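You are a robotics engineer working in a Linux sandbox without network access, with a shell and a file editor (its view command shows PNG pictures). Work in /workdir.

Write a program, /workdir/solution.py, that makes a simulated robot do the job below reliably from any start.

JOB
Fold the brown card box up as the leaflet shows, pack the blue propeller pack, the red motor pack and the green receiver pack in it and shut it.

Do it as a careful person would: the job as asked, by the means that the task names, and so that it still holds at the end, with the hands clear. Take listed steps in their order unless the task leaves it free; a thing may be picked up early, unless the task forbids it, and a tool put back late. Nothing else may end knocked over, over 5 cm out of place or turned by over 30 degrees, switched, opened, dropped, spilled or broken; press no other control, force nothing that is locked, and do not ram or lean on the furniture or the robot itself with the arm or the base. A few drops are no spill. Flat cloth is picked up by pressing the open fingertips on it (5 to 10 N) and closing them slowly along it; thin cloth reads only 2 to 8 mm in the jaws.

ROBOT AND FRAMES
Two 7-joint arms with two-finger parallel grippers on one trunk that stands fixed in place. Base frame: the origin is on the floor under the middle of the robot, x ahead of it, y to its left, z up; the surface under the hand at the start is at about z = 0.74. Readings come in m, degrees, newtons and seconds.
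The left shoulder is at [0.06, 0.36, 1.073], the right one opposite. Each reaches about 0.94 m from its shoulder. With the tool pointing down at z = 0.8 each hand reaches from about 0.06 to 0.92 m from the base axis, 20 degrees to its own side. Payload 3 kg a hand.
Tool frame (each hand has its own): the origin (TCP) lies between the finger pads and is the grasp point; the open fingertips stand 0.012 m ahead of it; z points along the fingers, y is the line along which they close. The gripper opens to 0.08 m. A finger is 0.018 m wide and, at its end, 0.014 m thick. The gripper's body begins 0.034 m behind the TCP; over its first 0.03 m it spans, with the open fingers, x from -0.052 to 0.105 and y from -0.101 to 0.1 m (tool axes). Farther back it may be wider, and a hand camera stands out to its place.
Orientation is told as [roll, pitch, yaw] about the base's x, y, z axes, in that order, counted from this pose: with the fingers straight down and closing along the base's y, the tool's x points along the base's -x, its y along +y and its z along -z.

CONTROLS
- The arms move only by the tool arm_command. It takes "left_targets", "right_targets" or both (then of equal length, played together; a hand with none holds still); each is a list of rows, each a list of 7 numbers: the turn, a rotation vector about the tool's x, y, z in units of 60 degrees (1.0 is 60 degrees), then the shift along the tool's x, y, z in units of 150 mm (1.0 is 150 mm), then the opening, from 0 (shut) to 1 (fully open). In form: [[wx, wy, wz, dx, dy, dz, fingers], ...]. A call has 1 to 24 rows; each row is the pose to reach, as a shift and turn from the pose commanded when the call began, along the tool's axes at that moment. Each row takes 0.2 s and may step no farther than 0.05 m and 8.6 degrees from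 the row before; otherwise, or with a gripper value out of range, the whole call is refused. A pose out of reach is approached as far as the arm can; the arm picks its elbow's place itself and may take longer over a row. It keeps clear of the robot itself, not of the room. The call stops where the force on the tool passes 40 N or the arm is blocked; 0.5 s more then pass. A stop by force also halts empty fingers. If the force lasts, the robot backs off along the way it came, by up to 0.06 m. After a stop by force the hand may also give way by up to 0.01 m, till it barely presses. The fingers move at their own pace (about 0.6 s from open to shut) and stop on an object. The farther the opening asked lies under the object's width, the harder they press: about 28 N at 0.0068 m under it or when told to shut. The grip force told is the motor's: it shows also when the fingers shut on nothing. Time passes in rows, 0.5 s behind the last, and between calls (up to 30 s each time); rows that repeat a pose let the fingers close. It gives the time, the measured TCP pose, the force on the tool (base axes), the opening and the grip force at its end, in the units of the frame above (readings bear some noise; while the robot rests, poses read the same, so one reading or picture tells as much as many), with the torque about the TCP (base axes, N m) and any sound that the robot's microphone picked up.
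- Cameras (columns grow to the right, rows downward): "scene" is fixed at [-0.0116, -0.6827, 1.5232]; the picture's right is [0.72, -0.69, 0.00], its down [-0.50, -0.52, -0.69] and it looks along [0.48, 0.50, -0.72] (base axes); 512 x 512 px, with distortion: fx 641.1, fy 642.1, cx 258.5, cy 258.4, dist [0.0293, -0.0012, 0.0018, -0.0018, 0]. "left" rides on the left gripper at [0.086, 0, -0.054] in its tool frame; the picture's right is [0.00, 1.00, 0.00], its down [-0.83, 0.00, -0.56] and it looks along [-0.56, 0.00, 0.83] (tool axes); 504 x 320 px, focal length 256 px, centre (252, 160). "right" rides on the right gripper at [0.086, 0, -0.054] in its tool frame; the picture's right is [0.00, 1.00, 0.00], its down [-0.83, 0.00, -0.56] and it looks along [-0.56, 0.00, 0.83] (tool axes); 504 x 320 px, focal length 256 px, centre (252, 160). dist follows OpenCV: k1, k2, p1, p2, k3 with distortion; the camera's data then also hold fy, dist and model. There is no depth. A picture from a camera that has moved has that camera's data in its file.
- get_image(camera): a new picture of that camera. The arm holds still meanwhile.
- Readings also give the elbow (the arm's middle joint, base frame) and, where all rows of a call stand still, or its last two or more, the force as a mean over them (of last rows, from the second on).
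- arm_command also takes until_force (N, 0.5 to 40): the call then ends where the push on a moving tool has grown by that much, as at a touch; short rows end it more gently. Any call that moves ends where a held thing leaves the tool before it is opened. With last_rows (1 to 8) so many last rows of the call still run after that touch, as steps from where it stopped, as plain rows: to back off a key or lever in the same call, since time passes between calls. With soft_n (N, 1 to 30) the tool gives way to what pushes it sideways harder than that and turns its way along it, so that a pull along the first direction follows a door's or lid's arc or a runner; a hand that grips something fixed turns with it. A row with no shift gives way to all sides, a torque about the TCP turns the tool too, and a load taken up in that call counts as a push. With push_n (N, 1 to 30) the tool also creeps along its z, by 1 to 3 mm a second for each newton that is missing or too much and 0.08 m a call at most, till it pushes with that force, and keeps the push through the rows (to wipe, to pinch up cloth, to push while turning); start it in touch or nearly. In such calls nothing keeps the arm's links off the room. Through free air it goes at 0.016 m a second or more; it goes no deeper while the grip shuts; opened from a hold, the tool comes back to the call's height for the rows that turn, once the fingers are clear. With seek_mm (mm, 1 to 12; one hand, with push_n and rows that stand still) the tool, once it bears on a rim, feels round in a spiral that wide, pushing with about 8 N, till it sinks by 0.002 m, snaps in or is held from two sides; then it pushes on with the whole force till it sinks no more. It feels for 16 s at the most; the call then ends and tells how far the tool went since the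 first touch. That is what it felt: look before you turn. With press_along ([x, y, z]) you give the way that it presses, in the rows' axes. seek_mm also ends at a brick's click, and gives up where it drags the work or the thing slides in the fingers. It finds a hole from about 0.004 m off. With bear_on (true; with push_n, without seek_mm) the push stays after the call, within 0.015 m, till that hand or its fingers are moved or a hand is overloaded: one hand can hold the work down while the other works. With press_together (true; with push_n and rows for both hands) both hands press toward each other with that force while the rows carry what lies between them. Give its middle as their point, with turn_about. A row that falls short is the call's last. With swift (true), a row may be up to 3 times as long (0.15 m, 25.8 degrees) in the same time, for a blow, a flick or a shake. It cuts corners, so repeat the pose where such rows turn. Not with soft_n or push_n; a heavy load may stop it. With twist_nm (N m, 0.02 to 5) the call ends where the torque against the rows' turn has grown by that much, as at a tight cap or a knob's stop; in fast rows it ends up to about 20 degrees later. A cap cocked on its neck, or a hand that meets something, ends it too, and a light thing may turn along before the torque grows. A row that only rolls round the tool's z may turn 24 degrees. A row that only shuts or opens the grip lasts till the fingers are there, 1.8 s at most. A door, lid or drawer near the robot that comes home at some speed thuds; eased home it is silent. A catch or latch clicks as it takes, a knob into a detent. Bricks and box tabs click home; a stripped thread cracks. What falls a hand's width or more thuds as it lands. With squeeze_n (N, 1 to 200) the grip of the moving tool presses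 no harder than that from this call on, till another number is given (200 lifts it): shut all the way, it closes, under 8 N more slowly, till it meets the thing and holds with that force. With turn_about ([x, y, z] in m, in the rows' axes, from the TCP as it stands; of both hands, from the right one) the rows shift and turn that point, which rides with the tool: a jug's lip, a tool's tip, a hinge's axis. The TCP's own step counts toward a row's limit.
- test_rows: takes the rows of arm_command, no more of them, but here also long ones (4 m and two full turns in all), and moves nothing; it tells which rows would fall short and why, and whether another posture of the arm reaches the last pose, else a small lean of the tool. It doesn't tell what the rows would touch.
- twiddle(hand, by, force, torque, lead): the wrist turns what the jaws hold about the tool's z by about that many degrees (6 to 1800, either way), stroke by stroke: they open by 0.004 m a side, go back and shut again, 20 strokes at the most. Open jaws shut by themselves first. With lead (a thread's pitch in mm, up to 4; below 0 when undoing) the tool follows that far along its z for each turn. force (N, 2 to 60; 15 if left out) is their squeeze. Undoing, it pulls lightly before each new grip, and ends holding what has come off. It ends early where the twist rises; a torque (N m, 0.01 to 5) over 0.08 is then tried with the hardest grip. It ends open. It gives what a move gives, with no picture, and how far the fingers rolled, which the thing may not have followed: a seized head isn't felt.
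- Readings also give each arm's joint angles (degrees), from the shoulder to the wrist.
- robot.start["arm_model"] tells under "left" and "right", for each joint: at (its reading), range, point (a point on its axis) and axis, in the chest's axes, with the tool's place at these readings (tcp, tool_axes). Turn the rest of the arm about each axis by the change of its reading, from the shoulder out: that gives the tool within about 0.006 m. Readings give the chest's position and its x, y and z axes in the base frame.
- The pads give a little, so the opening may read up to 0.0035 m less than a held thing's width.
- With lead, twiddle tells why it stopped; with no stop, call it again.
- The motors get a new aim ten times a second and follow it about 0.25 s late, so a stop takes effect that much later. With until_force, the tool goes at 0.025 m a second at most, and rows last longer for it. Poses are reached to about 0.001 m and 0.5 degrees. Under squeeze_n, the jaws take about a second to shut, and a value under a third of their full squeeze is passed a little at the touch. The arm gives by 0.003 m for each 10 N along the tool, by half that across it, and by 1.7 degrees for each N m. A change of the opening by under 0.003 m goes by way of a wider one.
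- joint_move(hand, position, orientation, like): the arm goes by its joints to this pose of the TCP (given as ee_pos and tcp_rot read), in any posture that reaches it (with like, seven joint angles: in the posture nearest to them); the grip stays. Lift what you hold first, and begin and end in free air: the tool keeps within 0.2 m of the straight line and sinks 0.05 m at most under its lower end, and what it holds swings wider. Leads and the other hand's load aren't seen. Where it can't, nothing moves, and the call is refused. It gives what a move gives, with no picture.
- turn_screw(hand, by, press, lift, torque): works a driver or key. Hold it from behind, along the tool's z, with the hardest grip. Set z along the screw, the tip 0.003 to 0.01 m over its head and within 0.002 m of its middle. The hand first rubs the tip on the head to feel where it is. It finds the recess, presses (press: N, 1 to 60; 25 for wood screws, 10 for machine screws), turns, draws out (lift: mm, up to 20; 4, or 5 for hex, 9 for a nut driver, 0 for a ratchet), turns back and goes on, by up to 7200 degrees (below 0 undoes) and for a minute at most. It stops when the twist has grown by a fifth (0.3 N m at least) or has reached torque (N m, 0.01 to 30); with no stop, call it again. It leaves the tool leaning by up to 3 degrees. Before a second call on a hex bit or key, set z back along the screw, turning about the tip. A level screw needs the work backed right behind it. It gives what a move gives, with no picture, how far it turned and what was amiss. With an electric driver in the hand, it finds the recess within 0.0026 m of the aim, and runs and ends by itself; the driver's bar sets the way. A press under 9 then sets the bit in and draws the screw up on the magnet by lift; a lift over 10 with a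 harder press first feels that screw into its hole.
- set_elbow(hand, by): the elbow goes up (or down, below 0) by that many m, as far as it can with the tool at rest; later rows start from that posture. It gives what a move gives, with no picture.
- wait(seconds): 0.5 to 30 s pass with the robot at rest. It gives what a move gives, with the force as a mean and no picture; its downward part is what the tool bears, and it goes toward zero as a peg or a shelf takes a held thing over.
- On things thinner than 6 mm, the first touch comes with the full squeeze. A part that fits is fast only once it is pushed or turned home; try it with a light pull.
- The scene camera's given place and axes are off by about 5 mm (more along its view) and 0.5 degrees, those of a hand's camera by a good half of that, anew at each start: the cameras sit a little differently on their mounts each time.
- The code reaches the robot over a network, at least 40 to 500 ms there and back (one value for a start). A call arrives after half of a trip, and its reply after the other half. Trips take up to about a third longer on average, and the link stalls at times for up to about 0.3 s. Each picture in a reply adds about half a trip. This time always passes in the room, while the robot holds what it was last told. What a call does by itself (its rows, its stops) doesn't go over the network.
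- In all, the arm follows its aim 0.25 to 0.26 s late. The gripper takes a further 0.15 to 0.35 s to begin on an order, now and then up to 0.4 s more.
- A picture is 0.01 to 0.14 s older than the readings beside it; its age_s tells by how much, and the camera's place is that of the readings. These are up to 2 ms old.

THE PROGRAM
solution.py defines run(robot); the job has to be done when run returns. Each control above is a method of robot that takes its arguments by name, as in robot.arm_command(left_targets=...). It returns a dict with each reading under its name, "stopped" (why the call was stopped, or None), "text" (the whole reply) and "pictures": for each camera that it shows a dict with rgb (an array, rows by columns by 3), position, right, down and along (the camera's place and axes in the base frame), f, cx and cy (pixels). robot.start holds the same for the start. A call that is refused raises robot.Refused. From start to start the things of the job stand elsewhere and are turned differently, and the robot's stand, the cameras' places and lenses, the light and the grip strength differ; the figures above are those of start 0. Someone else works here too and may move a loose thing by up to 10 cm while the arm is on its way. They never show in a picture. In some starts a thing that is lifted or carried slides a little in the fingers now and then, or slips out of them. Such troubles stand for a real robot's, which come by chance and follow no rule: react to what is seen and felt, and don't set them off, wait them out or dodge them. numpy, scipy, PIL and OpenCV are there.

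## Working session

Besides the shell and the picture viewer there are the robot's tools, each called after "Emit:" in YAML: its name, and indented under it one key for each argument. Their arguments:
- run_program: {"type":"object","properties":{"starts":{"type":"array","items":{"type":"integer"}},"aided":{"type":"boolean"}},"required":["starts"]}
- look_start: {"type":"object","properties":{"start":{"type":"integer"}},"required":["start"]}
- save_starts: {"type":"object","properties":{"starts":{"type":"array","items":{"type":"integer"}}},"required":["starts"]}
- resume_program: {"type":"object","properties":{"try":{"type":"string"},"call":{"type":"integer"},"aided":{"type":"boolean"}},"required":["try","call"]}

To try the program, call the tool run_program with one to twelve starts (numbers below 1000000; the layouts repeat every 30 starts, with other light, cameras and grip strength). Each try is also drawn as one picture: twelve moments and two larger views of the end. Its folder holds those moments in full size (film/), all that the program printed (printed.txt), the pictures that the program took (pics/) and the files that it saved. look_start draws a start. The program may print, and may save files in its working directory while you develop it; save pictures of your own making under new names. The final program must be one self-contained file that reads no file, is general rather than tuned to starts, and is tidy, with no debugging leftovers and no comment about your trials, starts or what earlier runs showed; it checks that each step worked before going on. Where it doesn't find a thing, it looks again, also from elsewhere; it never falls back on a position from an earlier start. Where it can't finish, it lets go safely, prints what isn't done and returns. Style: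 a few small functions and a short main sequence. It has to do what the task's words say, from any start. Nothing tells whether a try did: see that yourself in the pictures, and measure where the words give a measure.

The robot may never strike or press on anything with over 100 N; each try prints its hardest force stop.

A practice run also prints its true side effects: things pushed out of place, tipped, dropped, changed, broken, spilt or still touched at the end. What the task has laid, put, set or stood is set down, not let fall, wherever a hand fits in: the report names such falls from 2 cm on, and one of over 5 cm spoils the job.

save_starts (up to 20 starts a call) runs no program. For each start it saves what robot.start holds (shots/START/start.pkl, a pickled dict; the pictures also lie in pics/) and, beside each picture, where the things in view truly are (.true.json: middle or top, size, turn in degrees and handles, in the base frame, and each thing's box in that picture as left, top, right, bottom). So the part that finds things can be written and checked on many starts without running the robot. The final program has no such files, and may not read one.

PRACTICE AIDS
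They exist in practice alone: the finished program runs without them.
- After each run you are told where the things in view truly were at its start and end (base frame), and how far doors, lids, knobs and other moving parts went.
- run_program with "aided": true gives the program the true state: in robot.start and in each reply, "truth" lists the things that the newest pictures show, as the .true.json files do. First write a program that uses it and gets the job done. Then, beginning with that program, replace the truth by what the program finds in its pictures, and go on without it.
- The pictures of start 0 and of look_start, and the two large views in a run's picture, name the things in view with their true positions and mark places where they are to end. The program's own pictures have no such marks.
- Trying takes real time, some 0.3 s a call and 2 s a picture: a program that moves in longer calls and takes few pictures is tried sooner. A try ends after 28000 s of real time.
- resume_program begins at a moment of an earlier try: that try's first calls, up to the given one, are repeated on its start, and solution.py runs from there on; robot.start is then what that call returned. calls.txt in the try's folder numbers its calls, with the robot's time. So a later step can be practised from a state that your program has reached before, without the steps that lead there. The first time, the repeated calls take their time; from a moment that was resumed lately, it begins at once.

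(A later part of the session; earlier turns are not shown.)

```bash
cd /workdir; ls; ls dev; cat dev/lib.py
```

```text
__pycache__
dev
parts.py
pics
runs
shots
solution.py
start0
e1.py
e10.py
e11.py
e12.py
e13.py
e14.py
e15.py
e16.py
e17.py
e18.py
e19.py
e2.py
e20.py
e21.py
e22.py
e3.py
e4.py
e5.py
e6.py
e7.py
e8.py
e9.py
kin.py
lib.py
mk.sh
mont.py
out.sh
short.py
vis.py
import numpy as np, cv2, json
from scipy.spatial.transform import Rotation as Rot, Slerp
np.set_printoptions(precision=4,suppress=True,linewidth=200)
R0=np.diag([-1.,1,-1])
def rpy(r=0,p=0,y=0): return Rot.from_euler('xyz',[r,p,y],degrees=True).as_matrix()@R0
def rz(a): return Rot.from_euler('z',a,degrees=True).as_matrix()
def rx(a): return Rot.from_euler('x',a,degrees=True).as_matrix()
def ry(a): return Rot.from_euler('y',a,degrees=True).as_matrix()
V=lambda *a: np.array(a,float)
class Bot:
    def __init__(s,robot):
        s.r=robot; s.last=robot.start; s.cmd={}; s.grip={}; s.truth={}; s.n=0
        for h in('left','right'):
            s.cmd[h]=s.pose(h); s.grip[h]=min(1,max(0,s.last[h+'_gripper_width']/0.08))
        s.take(robot.start)
    def take(s,rep):
        if 'left_ee_pos' in rep: s.last=rep
        t=rep.get('truth')
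        if t:
            if isinstance(t,dict): t=t.get('things',t)
            s.fresh={x['name'].replace('brown card box ','') for x in t}
            for x in t: s.truth[x['name'].replace('brown card box ','')]=x
        return rep
    def pose(s,h): return V(*s.last[h+'_ee_pos']),rpy(*s.last[h+'_tcp_rot'])
    def force(s,h): return V(*s.last.get(h+'_mean force',s.last[h+'_ft_force']))
    def path(s,h,wps,step=0.04,turn=8.):
        p,R=s.cmd[h]; g=s.grip[h]; out=[]
        for w in wps:
            q=p if w[0] is None else np.array(w[0],float); Q=R if len(w)<2 or w[1] is None else w[1]
            if len(w)>2 and w[2] is not None: g=w[2]
            rv=Rot.from_matrix(R.T@Q).as_rotvec()
            n=max(1,int(np.ceil(max(np.linalg.norm(q-p)/step,np.degrees(np.linalg.norm(rv))/turn)-1e-6)))
            for i in range(1,n+1): out.append((p+(q-p)*i/n,R@Rot.from_rotvec(rv*i/n).as_matrix(),g))
            p,R=q,Q
        return out
    def rows(s,h,ps):
        p,R=s.cmd[h]
        return [[*map(float,np.degrees(Rot.from_matrix(R.T@Q).as_rotvec())/60),*map(float,R.T@(q-p)/0.15),float(g)] for q,Q,g in ps]
    def play(s,paths,**kw):
        n=max(map(len,paths.values()))
        paths={h:p+[p[-1]]*(n-len(p)) for h,p in paths.items()}
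        for i in range(0,n,24):
            rep=s.take(s.r.arm_command(**{h+'_targets':s.rows(h,p[i:i+24]) for h,p in paths.items()},**kw)); s.n+=1
            for h,p in paths.items():
                q,Q,g=p[i:i+24][-1]; s.grip[h]=g
                s.cmd[h]=(q,Q)
                if rep['stopped'] or 'push_n' in kw or "out of reach" in rep["text"]: s.cmd[h]=s.pose(h)
            if rep['stopped']: print('  stop:',rep['stopped'][11:75]) if 'as was asked' not in rep['stopped'] else None; break
        return rep
    def go(s,h,*wps,step=0.04,turn=8.,**kw): return s.play({h:s.path(h,wps,step,turn)},**kw)
    def both(s,l,r,step=0.04,turn=8.,**kw): return s.play({'left':s.path('left',l,step,turn),'right':s.path('right',r,step,turn)},**kw)
    def look(s,c):
        s.n+=1; return s.take(s.r.get_image(camera=c))['pictures'][c]
    def ang(s): return ' '.join(''.join(w[0] for w in k.split())+'=%.0f'%v['now'] for k,v in s.truth.items() if 'now' in v and abs(v['now'])>0.9 and k in s.fresh)
    def frame(s):
        t=s.truth['brown card box']; 
        a=t['yaw']+180
        M={'brown card box':(0,0),'left side':(71.5,0),'right side':(-71.5,0),'front wall':(0,86.6),'back wall':(0,-86.6)}
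        if abs(s.truth.get('back wall',{'now':9})['now'])<3: M['lid']=(0,-137.5)
        if abs(s.truth.get('front wall',{'now':9})['now'])<3: M['wall top']=(0,137.5)
        k=[n for n in M if n in s.fresh]
        A=np.array([complex(*M[n]) for n in k])/1000; B=np.array([complex(*s.truth[n].get('pivot',s.truth[n]['centre'])[:2]) for n in k])
        if len(k)>=4: a=np.degrees(np.angle(np.sum((B-B.mean())*np.conj(A-A.mean()))))
        c=B.mean()-A.mean()*np.exp(1j*np.radians(a))
        s.o=V(c.real,c.imag,0.74); s.a=(a+180)%360-180; s.R=rz(s.a)
    def P(s,x,y,z): return s.o+s.R@V(x,y,z)/1000
    def tip(s,x,y,z,R,g=None,at=(0,0,12)):
        Q=s.R@R
        return (s.P(x,y,z)-Q@V(*at)/1000,Q,g)
    def where(s,h,at=(0,0,12)):
        p,R=s.pose(h); return np.round(s.R.T@(p+R@V(*at)/1000-s.o)*1000,1)
    def rep(s,tag=''):
        t=s.truth['brown card box']
        extra=[l for l in s.last['text'].split('\n') if not l.startswith(('left_','right_','chest','clock','left joints','right joints','stop'))]
        print(f"[{s.n}] {tag} L",s.where('left'),np.round(s.R.T@s.force('left'),1),'R',s.where('right'),np.round(s.R.T@s.force('right'),1),'box',np.round(s.R.T@(V(*t['centre'])-s.o)*1000),t['yaw'],t['tilt'],s.ang(),extra or '')
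    def fix(s,h,w,tol=0.0004,n=3):
        # go to a pose and take out what is left of the error
        s.go(h,w); 
        for i in range(n):
            e=w[0]-s.pose(h)[0]
            if np.linalg.norm(e)<tol: break
            s.go(h,(s.cmd[h][0]+e,None))
        return np.round((s.cmd[h][0]-s.pose(h)[0])*1000,1)
    def press(s,h,x,y,R,n=12,g=None,z=3):
        s.go(h,s.tip(x,y,z+25,R,g)); s.go(h,s.tip(x,y,z+4,R,g),step=0.008); s.go(h,s.tip(x,y,z-4,R),step=0.0008,until_force=2)
        s.go(h,*[(None,)]*3,push_n=n,bear_on=True)
    def drag(s,h,x,y,d,turn=0,R=None,n=14):
        R=rpy(0,0,0) if R is None else R
        s.go(h,s.tip(x,y,30,R,1)); s.go(h,s.tip(x,y,7,R,1),step=0.008)
        s.go(h,s.tip(x,y,0,R,1),step=0.0008,until_force=2)
        s.go(h,*[(None,)]*3,push_n=n)
        p,Q=s.cmd[h]
        s.go(h,(p+V(*d,0),rz(turn)@Q),step=0.004,turn=1.5,push_n=n)
        s.go(h,(s.cmd[h][0]+V(0,0,0.03),None)); s.frame(); print('drag ->',s.o,s.a)
    def fix2(s,W,tol=0.0004,n=3):
        s.play({h:s.path(h,[w]) for h,w in W.items()})
        for i in range(n):
            E={h:w[0]-s.pose(h)[0] for h,w in W.items()}
            if max(map(np.linalg.norm,E.values()))<tol: break
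            s.play({h:s.path(h,[(s.cmd[h][0]+e,None)]) for h,e in E.items()})
H=[(None,)]*2
SG={'left':1,'right':-1}
def up(b,h,d): return (b.cmd[h][0]+V(0,0,d),None)
def place(b):
    b.frame(); foot=b.truth['box leaflet']['centre'][0]-0.0965
    b.go('right',b.tip(0,0,200,rpy(0,0,0)))
    for k in range(4):
        b.look('right'); b.frame()
        d=foot-0.163-b.o[0]; print('place',b.o,b.a,d)
        if abs(d)<0.007 and abs(b.a)<2.5: break
        b.drag('right',0,-30,(d*1.17,0),-b.a)
        b.go('right',b.tip(0,0,200,rpy(0,0,0)))

def T(b,h,x,z,lean=0,y=0):
    s=SG[h]; return b.tip(s*x,y,z,rpy(0,s*lean,0),0,(s*9,0,12))
def squeeze(b,X,Z,n):
    b.fix2({h:T(b,h,X[h],Z[h]) for h in SG},tol=0.0008); b.rep('down')
    for k in range(16):
        f=(b.R.T@(b.force('left')-b.force('right')))[0]/2
        if f>n: break
        st=np.clip((n+2-f)/4000,0.0007,0.002)
        d={h:b.R@V(-s*st,0,0)+V(0,0,0.6*(0.74+Z[h]/1000-b.pose(h)[0][2]+0.012)) for h,s in SG.items()}
        b.play({h:b.path(h,[(b.cmd[h][0]+d[h],None)]+H) for h in d})
    b.rep(f'in {k}')
def arcs(b,A,n):
    W={}
    for h,(a0,a1) in A.items():
        p,Q=b.cmd[h]; r=np.radians(np.linspace(a0,a1,n+1))
        W[h]=b.path(h,[(p+b.R@V(-SG[h]*51*(np.cos(r[0])-np.cos(a)),0,51*(np.sin(a)-np.sin(r[0])))/1000,Q) for a in r[1:]]+H)
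    b.play(W); b.rep(f'arc {A}')


def overfold(b,h,lean,last):
    pts=[T(b,h,89,39,lean*0.35)]
    for a in range(90,last+1,9):
        r=np.radians(a); pts.append(T(b,h,70+42*np.cos(r)+1.5*np.sin(r),1.5+42*np.sin(r)-1.5*np.cos(r),lean*min(1,0.55+(a-90)/100)))
    for i in range(0,len(pts),3):
        b.go(h,*pts[i:i+3],*H,step=0.005,turn=3); b.rep(f'{h} {i}')
def sides(b,last=135):
    L,R='left','right'
    b.go(R,T(b,R,128,60))
    b.go(L,b.tip(100,200,120,rpy(),0),T(b,L,128,60))
    b.both([T(b,L,128,6)],[T(b,R,128,6)],step=0.015)
    squeeze(b,{L:126,R:126},{L:1.1,R:1.1},23)
    arcs(b,{L:(0,28),R:(0,28)},16)
    b.both([T(b,L,128,14),T(b,L,128,4)],[T(b,R,128,14),T(b,R,128,5)],step=0.005); b.rep('released')
    squeeze(b,{L:124,R:124},{L:3,R:3},12)
    arcs(b,{L:(13,36),R:(13,54)},18)
    x=b.where(L,(9,0,12))[0]-71.5-51*np.cos(np.radians(39))-1; print('shift',x); b.o=b.P(x,0,0)
    overfold(b,R,18,last)
    b.both([T(b,L,126,18),T(b,L,126,9)],[T(b,R,60,42,14),T(b,R,98,42,5)],step=0.008); b.rep('released')
    b.go(R,T(b,R,98,9.5,3),T(b,R,76,9.5,3),step=0.008)
    squeeze(b,{L:122,R:74},{L:8,R:9.5},7)
    arcs(b,{L:(19,56)},16)
    x=b.where(R,(-9,0,12))[0]+72; print('shift',x); b.o=b.P(x,0,0)
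    overfold(b,L,26,last)
    b.go(L,T(b,L,60,42,20),T(b,L,100,42,0),step=0.008); b.rep('released')
    b.go(R,T(b,R,95,9.5),step=0.008)
    b.both([up(b,L,.08)],[up(b,R,.08)]); b.rep('done')
def ear(b,h,sx,sy,last=140,z=33):
    def at(a,z=z,out=0):
        a=np.radians(a); d=V(-sx*np.sin(a),sy*np.cos(a)); n=V(sx*np.cos(a),sy*np.sin(a))
        c=V(sx*71.5,sy*83.3)+44*d+(1.5+out+9*abs(n[0])+14*abs(n[1]))*n
        return b.tip(*c,z,rpy(),0)
    b.go(h,at(0,85,24)); b.go(h,at(0,z,24),step=0.02)
    b.go(h,at(0),*H,step=0.008); b.rep(f'ear {sx} {sy} 0')
    for A in (range(10,50,10),range(50,100,10),range(100,last+1,10)):
        b.go(h,*[at(a) for a in A],*H); b.rep(f'   {A[-1]}')
    b.go(h,*[at(a) for a in range(last-15,80,-15)],at(85,85)); b.rep('   off')
def ears(b):
    L,R='left','right'
    b.look('scene'); b.frame()
    b.press(L,0,172,rpy(0,0,-90),22,1); b.rep('hold')
    ear(b,R,1,-1); ear(b,R,-1,-1)
    b.go(L,up(b,L,0.08)); b.look('scene'); b.frame()
    b.go(R,b.tip(0,-180,100,rpy(0,0,90),1))
    b.press(R,0,-180,rpy(0,0,90),22,1); b.rep('hold')
    ear(b,L,1,1); ear(b,L,-1,1)
def sync(b,h): b.cmd[h]=b.pose(h)
def lift(b,h,d=0.06):
    b.go(h,up(b,h,d),*H); sync(b,h)
def hold_ears(b):
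    R='right'; Q=rpy(0,0,90); y=-97
    b.go(R,b.tip(0,y,95,Q,1)); b.fix(R,b.tip(0,y,68,Q,1),0.001)
    for z,g in((61,.95),(58,.8),(54.5,.64),(50.5,.49),(47.5,.38),(45,.28)):
        b.go(R,b.tip(0,y,z,Q,g),*H); b.rep(f'ears {z}')
    b.go(R,*[(None,)]*5,push_n=25,bear_on=True); b.rep('bear')
def edge(b,h,y,z,n,sy=1):
    Q=rpy(); F=lambda y,z:b.tip(0,y,z,Q,0,(0,-14*sy,12))
    b.go(h,F(y,z+25)); b.go(h,F(y,z+5),step=0.008); b.go(h,F(y,z+1),*H,step=0.0015)
    for k in range(20):
        f=sy*(b.R.T@b.force(h))[1]
        if f>n: break
        st=np.clip((n+1-f)/4000,0.0006,0.0016)
        b.go(h,(b.cmd[h][0]+b.R@V(0,-sy*st,0)+V(0,0,0.6*(0.752+z/1000-b.pose(h)[0][2])),None),*H)
    b.rep(f'edge {k}')
def swing(b,h,r,A,sy=1):
    p,Q=b.cmd[h]; a0=np.radians(A[0][0])
    for B in A:
        b.go(h,*[(p+b.R@V(0,sy*r*(np.cos(a)-np.cos(a0)),r*(np.sin(a)-np.sin(a0)))/1000,Q) for a in np.radians(B)],*H); b.rep(f'swing {B[-1]}')

def curl(f,t,i,L=49.6):
    a=np.radians(np.cumsum([f,t,i])); l=V(51,6.9,L); return V(86.5+l@np.cos(a),1.5+l@np.sin(a))
def follow(b,h,S):
    p,Q=b.cmd[h]; c0=curl(*S[0][0])
    for B in S:
        b.go(h,*[(p+b.R@V(0,*(curl(*a)-c0))/1000,Q) for a in B],*H,step=0.008); b.rep(f'curl {B[-1]}')

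def edge2(b,h,y,z,n,Q,at,sy=1):
    F=lambda y,z:b.tip(0,y,z,Q,0,at)
    b.go(h,F(y,z+25)); b.go(h,F(y,z+5),step=0.008); b.go(h,F(y,z+1),*H,step=0.0015)
    for k in range(20):
        f=sy*(b.R.T@b.force(h))[1]
        if f>n: break
        st=np.clip((n+1-f)/4000,0.0006,0.0016)
        b.go(h,(b.cmd[h][0]+b.R@V(0,-sy*st,0)+V(0,0,0.6*(0.752+z/1000-b.pose(h)[0][2])),None),*H)
    b.rep(f'edge {k}')
def polar(b,h,r0,a0,S,sy=1):
    p,Q=b.cmd[h]; c=lambda r,a:V(0,sy*r*np.cos(np.radians(a)),r*np.sin(np.radians(a)))
    for B in S:
        b.go(h,*[(p+b.R@(c(r,a)-c(r0,a0))/1000,Q) for r,a in B],*H,step=0.008); b.rep(f'polar {B[-1]}')

def touch(b,h,w,n=1.5):
    p,Q,g=w
    b.go(h,(p+V(0,0,0.02),Q,g)); b.go(h,(p+V(0,0,0.004),Q,g),step=0.008)
    b.go(h,(p-V(0,0,0.004),Q,g),step=0.0007,until_force=n)
def A(a0,a1,r0,r1,n=5): return list(zip(np.linspace(r0,r1,n+1)[1:].round(1).tolist(),np.linspace(a0,a1,n+1)[1:].round(1).tolist()))
def hold_base(b,y=-30):
    R='right'; Q=rpy(0,0,90)
    b.go(R,b.tip(0,y,100,Q,1)); touch(b,R,b.tip(0,y,3,Q,1))
    b.go(R,*[(None,)]*6,push_n=22,bear_on=True); b.rep('bear')

def lean_in(b,h,d,n,far=0.012):
    d=b.R@V(*d); f=0; p0=b.cmd[h][0]
    for k in range(6):
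        left=far-(b.cmd[h][0]-p0)@d
        if left<0.0005: break
        if f<1.5: b.go(h,(b.cmd[h][0]+d*left,None),step=0.0006,until_force=n-2)
        else: b.go(h,(b.cmd[h][0]+d*(n-f)/4000,None))
        b.go(h,*[(None,)]*3); f=-b.force(h)@d; b.rep('lean')
        if f>n-1: break
    return f

def lean_in(b,h,d,n,z,far=0.012):
    d=b.R@V(*d); f=0; p0=b.cmd[h][0]
    for k in range(14):
        if (b.cmd[h][0]-p0)@d>far: break
        e=z-b.pose(h)[0][2]; dz=0.6*e if e>0 else 0.4*min(0,e+0.0003)
        st=np.clip((n+1-f)/4000,0.0005,0.002)
        p=b.cmd[h][0]
        b.go(h,(p+d*st+V(0,0,dz),None),*H,step=0.0011); f=-b.force(h)@d; b.rep('lean')
        if f>n: break
    return f

def raise_front(b):
    L='left'; at=(-9,0,12); Q=lambda lean=0:rx(-lean)@rpy(0,0,-90)
    F=lambda y,z,lean=0:b.tip(0,y,z,Q(lean),0,at)
    C=lambda r,a,dz=0,lean=0:F(86.5+r*np.cos(np.radians(a)),1.5+r*np.sin(np.radians(a))+dz,lean)
    touch(b,L,F(199,0)); b.rep('table')
    z=b.pose(L)[0][2]+0.0007; b.go(L,up(b,L,0.0008))
    assert lean_in(b,L,(0,-1,0),6,z)>5
    polar(b,L,56.5,0,[A(0,15,56.5,56.4)+A(15,30,56.4,56)+A(30,42,56,55.5,4)+A(42,52,55.5,55,4)])
    b.go(L,F(192,32),F(200,16),F(200,6),F(188,9),*H,step=0.008); b.rep('regrip')
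    for B in (A(15,25,103,100),A(25,40,100,99),A(40,55,99,99)):
        b.go(L,*[C(r,a,-12,max(0,a-25)*0.5) for r,a in B],*H,step=0.008); b.rep(f'up {B[-1]}')
    for B in (A(50,70,89,89),A(70,90,89,89),A(90,104,89,89)):
        b.go(L,*[C(r,a,0,15+(a-50)*0.2) for r,a in B],*H,step=0.008); b.rep(f'up {B[-1]}')
    b.go(L,*[C(89,a,0,25) for a in(90,75,60)],F(165,50,25),F(150,28,25),*H,step=0.012); b.rep('released'); b.look('left')
    for B in (A(38,70,43,43),A(70,95,43,43),A(95,115,43,43)):
        b.go(L,*[C(r,a,0,25) for r,a in B],*H,step=0.008); b.rep(f'low {B[-1]}')
    b.go(L,*[C(43,a,0,25) for a in(100,85,70,55)],F(165,35,25),F(175,80,0),*H,step=0.012); b.look('left'); b.rep('released')
def roll(b):
    L='left'; Q=rpy()
    # back corner of the leading finger at (y,z), opening w
    F=lambda y,z,w=40:b.tip(0,y+14+w/2,z,Q,w/80)
    b.go(L,F(155,75)); b.look('left'); b.rep('ready')
    for P in ([(120,72)],[(100,72)],[(80,72)],[(60,70)],[(45,63)],[(38,54)],[(36,45)],[(37,35)],[(39,25)],[(42,17,34)],[(50,15,26)],[(56,15,20)],[(60,15,16)],[(63,15,12)],[(70,15,0)]):
        b.go(L,*[F(*p) for p in P],*H,*H,step=0.005); b.rep(f'roll {P[-1]} {b.last["left_gripper_width"]}')
    b.look('left')
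    b.go(L,F(54,15,30),*H,*H); b.rep('open')
    b.go(L,F(54,90,30)); b.look('left'); b.rep('up')

def raise_front(b):
    L='left'; at=(-9,0,12); Q=lambda lean=0:rx(-lean)@rpy(0,0,-90)
    F=lambda y,z,lean=0:b.tip(0,y,z,Q(lean),0,at)
    C=lambda r,a,dz=0,lean=0:F(86.5+r*np.cos(np.radians(a)),1.5+r*np.sin(np.radians(a))+dz,lean)
    touch(b,L,F(199,0)); b.rep('table')
    z=b.pose(L)[0][2]+0.0007; b.go(L,up(b,L,0.0008))
    assert lean_in(b,L,(0,-1,0),6,z)>5
    polar(b,L,56.5,0,[A(0,15,56.5,56.4)+A(15,30,56.4,56)+A(30,42,56,55.5,4)+A(42,52,55.5,55,4)])
    b.go(L,F(192,32),F(200,16),F(200,6),F(188,9),*H,step=0.008); b.rep('regrip')
    b.go(L,*[C(r,a,-12,max(0,a-25)*0.5) for r,a in A(15,25,103,100)+A(25,40,100,99)+A(40,55,99,99)],*H,step=0.008); b.rep('up')
    b.go(L,*[C(r,a,0,15+(a-50)*0.2) for r,a in A(50,114,89,89,14)],*H,step=0.008); b.rep('up')
    b.go(L,*[C(92,a,0,25) for a in(100,85,70,55)],F(170,70,20),F(175,80,0),*H,step=0.015); b.rep('released')
def hold_ears(b):
    R='right'; Q=rpy(0,0,90); y=-96
    b.go(R,b.tip(0,y,95,Q,1)); b.fix(R,b.tip(0,y,68,Q,1),0.001)
    for z,g in((61,.95),(58,.8),(54.5,.64),(50.5,.49),(47.5,.38),(45,.3)):
        b.go(R,b.tip(0,y,z,Q,g),*H); b.rep(f'ears {z}')
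    b.go(R,*[(None,)]*5,push_n=14,bear_on=True); b.rep('bear')
def roll(b):
    L='left'; Q=rpy()
    F=lambda y,z,w=48:b.tip(0,y+14+w/2,z,Q,w/80)
    C=lambda y,z,S:[(y+r*np.cos(np.radians(a)),z+r*np.sin(np.radians(a))) for r,a in S]
    b.go(L,F(165,75)); b.look('left'); b.rep('ready')
    for P in (C(86.5,1.5,A(45,65,99,95)),C(86.5,1.5,A(65,85,95,92)),C(86.5,1.5,A(85,107,92,88)),C(83,54,A(125,155,38.5,40)),C(83,54,A(155,180,40,40)),
              [(38,45,48)],[(37,35,44)],[(38,26,41)],[(42,19,36)],[(50,18,26)],[(57,18,18)],[(62,18,12)],[(69,18,0)]):
        b.go(L,*[F(*p) for p in P],*H,*H,step=0.008); b.rep(f'roll {np.round(P[-1])} {b.last["left_gripper_width"]}')
    b.look('left')
    b.go(L,F(54,18,30),*H,*H); b.rep('open')
    b.go(L,F(54,120,30)); b.look('left'); b.rep('up')

def front_over(b):
    L,R='left','right'; Q=rpy(0,0,90); y=-96
    F=lambda y,z,w=48:b.tip(0,y+14+w/2,z,rpy(),w/80)
    C=lambda y,z,S:[(y+r*np.cos(np.radians(a)),z+r*np.sin(np.radians(a))) for r,a in S]
    b.both([F(165,82)],[b.tip(0,y,95,Q,1)]); b.fix(R,b.tip(0,y,68,Q,1),0.001)
    b.go(L,F(143,82),step=0.01)
    for (z,g),a in zip(((61,.95),(58,.8),(54.5,.64),(50.5,.49),(47.5,.38),(45,.3)),(55,60,66,72,78,84)):
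        b.both([F(*C(86.5,1.5,[(98-(a-55)*0.2,a)])[0])]+H,[b.tip(0,y,z,Q,g)]+H); b.rep(f'ears {z}')
    b.go(R,*[(None,)]*5,push_n=14,bear_on=True); b.rep('bear')
    for P in (C(86.5,1.5,A(84,107,92,89)),C(83,54,A(125,155,39.5,41)),C(83,54,A(155,180,41,41)),
              [(38,45,48)],[(37,35,44)],[(38,26,41)],[(42,20,36)],[(50,19,26)],[(57,20,18)],[(62,21,12)],[(69,21,0)]):
        b.go(L,*[F(*p) for p in P],*H,*H,step=0.008); b.rep(f'roll {np.round(P[-1])} {b.last["left_gripper_width"]}')
    for k in range(5):
        b.go(L,up(b,L,-0.002),*H,step=0.001); b.rep('seat')
        if b.force(L)[2]>22: break
    b.look('left')
    b.go(L,(None,None,0.35),*H,*H); b.rep('open')
    b.go(L,F(54,120,30)); b.look('left'); b.rep('up')

def front_over(b):
    L,R='left','right'; Q=rpy(0,0,90); y=-96
    F=lambda y,z,w=60:b.tip(0,y+14+w/2,z,rpy(),w/80)
    C=lambda y,z,S:[(y+r*np.cos(np.radians(a)),z+r*np.sin(np.radians(a))) for r,a in S]
    b.both([F(165,82)],[b.tip(0,y,95,Q,1)]); b.fix(R,b.tip(0,y,68,Q,1),0.001)
    b.go(L,F(143,82),step=0.01)
    for (z,g),a in zip(((61,.95),(58,.8),(54.5,.64),(50.5,.49),(47.5,.38),(45,.3)),(55,60,66,72,78,84)):
        b.both([F(*C(86.5,1.5,[(98-(a-55)*0.2,a)])[0])]+H,[b.tip(0,y,z,Q,g)]+H); b.rep(f'ears {z}')
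    b.go(R,*[(None,)]*5,push_n=14,bear_on=True); b.rep('bear')
    for P in (C(86.5,1.5,A(84,107,92,91)),C(83,54,A(125,150,41,48)),[(33,71),(26,65),(23,60)]):
        b.go(L,*[F(*p) for p in P],*H,step=0.008); b.rep(f'roll {np.round(P[-1])} {b.last["left_gripper_width"]}')
    def G(ya,z,lean,yb=88,g=None):
        l=np.radians(lean); w=(yb-ya)*np.cos(l)+(54-z)*np.sin(l)
        return b.tip(0,ya,z,rx(lean)@rpy(),w/80 if g is None else g,(0,-w/2,12))
    for a in ((38,49,0,97),(41,42,0,95),(47.5,33.5,8,93),(55.5,28,16,91),(64.5,26,22,89),(69,27,22,88),(78,30,22,88,0),(78,30,22,88,0),(78,30,16,88,0),(78,29,10,88,0),(78,27,0,88,0)):
        b.go(L,G(*a),*H,*H,step=0.005,turn=3); b.rep(f'in {a} {b.last["left_gripper_width"]}')
    for k in range(5):
        b.go(L,up(b,L,-0.002),*H,step=0.001); b.rep('seat')
        if b.force(L)[2]>22: break
    b.look('left')
    b.go(L,(None,None,0.35),*H,*H); b.rep('open')
    b.go(L,F(54,120,30)); b.look('left'); b.rep('up')
```

```bash
cd /workdir; cat dev/e22.py; cat dev/e18.py; cat dev/e20.py; cat dev/mk.sh dev/out.sh; tail -30 runs/038_start0/calls.txt; ls runs/038_start0
```

```text
def run(robot):
    b=Bot(robot); L,R='left','right'
    lift(b,R,0.1); b.look('left'); b.look('right'); b.frame(); b.rep('start')
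    b.go(L,b.tip(0,215,100,rpy(0,0,-90),0))
    hold_base(b,-42)
    b.look('left')
    raise_front(b)
    lift(b,R,0.1); b.look('right'); b.frame()
    front_over(b)
    lift(b,R,0.1); b.look('right'); b.look('left'); b.look('scene'); b.rep('end')
def run(robot):
    b=Bot(robot)
    place(b)
    sides(b)
    b.go('left',(V(0.45,0.2,0.95),rpy(0,0,0)))
    b.look('scene'); b.rep('end')
def run(robot):
    b=Bot(robot); b.look('scene'); b.frame(); b.rep('start')
    assert b.truth['right side']['now']>65 and b.truth['left side']['now']>65
    ears(b)
    b.go('left',b.tip(0,230,120,rpy()))
    b.look('scene'); b.look('left'); b.rep('end')
#!/bin/bash
cd /workdir; cat "$@" > solution.py; python3 -m py_compile solution.py && echo built
d=$(ls -d /workdir/runs/* | tail -1); cat $d/printed.txt
130 228.6 s arm_command
131 229.9 s arm_command
132 231.3 s arm_command
133 232.6 s arm_command
134 234.0 s arm_command
135 235.3 s arm_command
136 237.1 s arm_command
137 239.2 s arm_command
138 241.4 s arm_command
139 243.5 s arm_command
140 245.7 s arm_command
141 247.7 s arm_command
142 249.8 s arm_command
143 252.0 s arm_command
144 254.0 s arm_command
145 255.7 s arm_command
146 257.5 s arm_command
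147 259.2 s arm_command
148 261.1 s arm_command
149 263.1 s arm_command
150 265.5 s arm_command
151 267.0 s arm_command
152 267.3 s get_image
153 269.6 s arm_command
154 271.4 s arm_command
155 271.7 s get_image
156 273.5 s arm_command
157 273.8 s get_image
158 274.1 s get_image
159 274.5 s get_image
calls.txt
film
film.png
pics
printed.txt
solution.py
```

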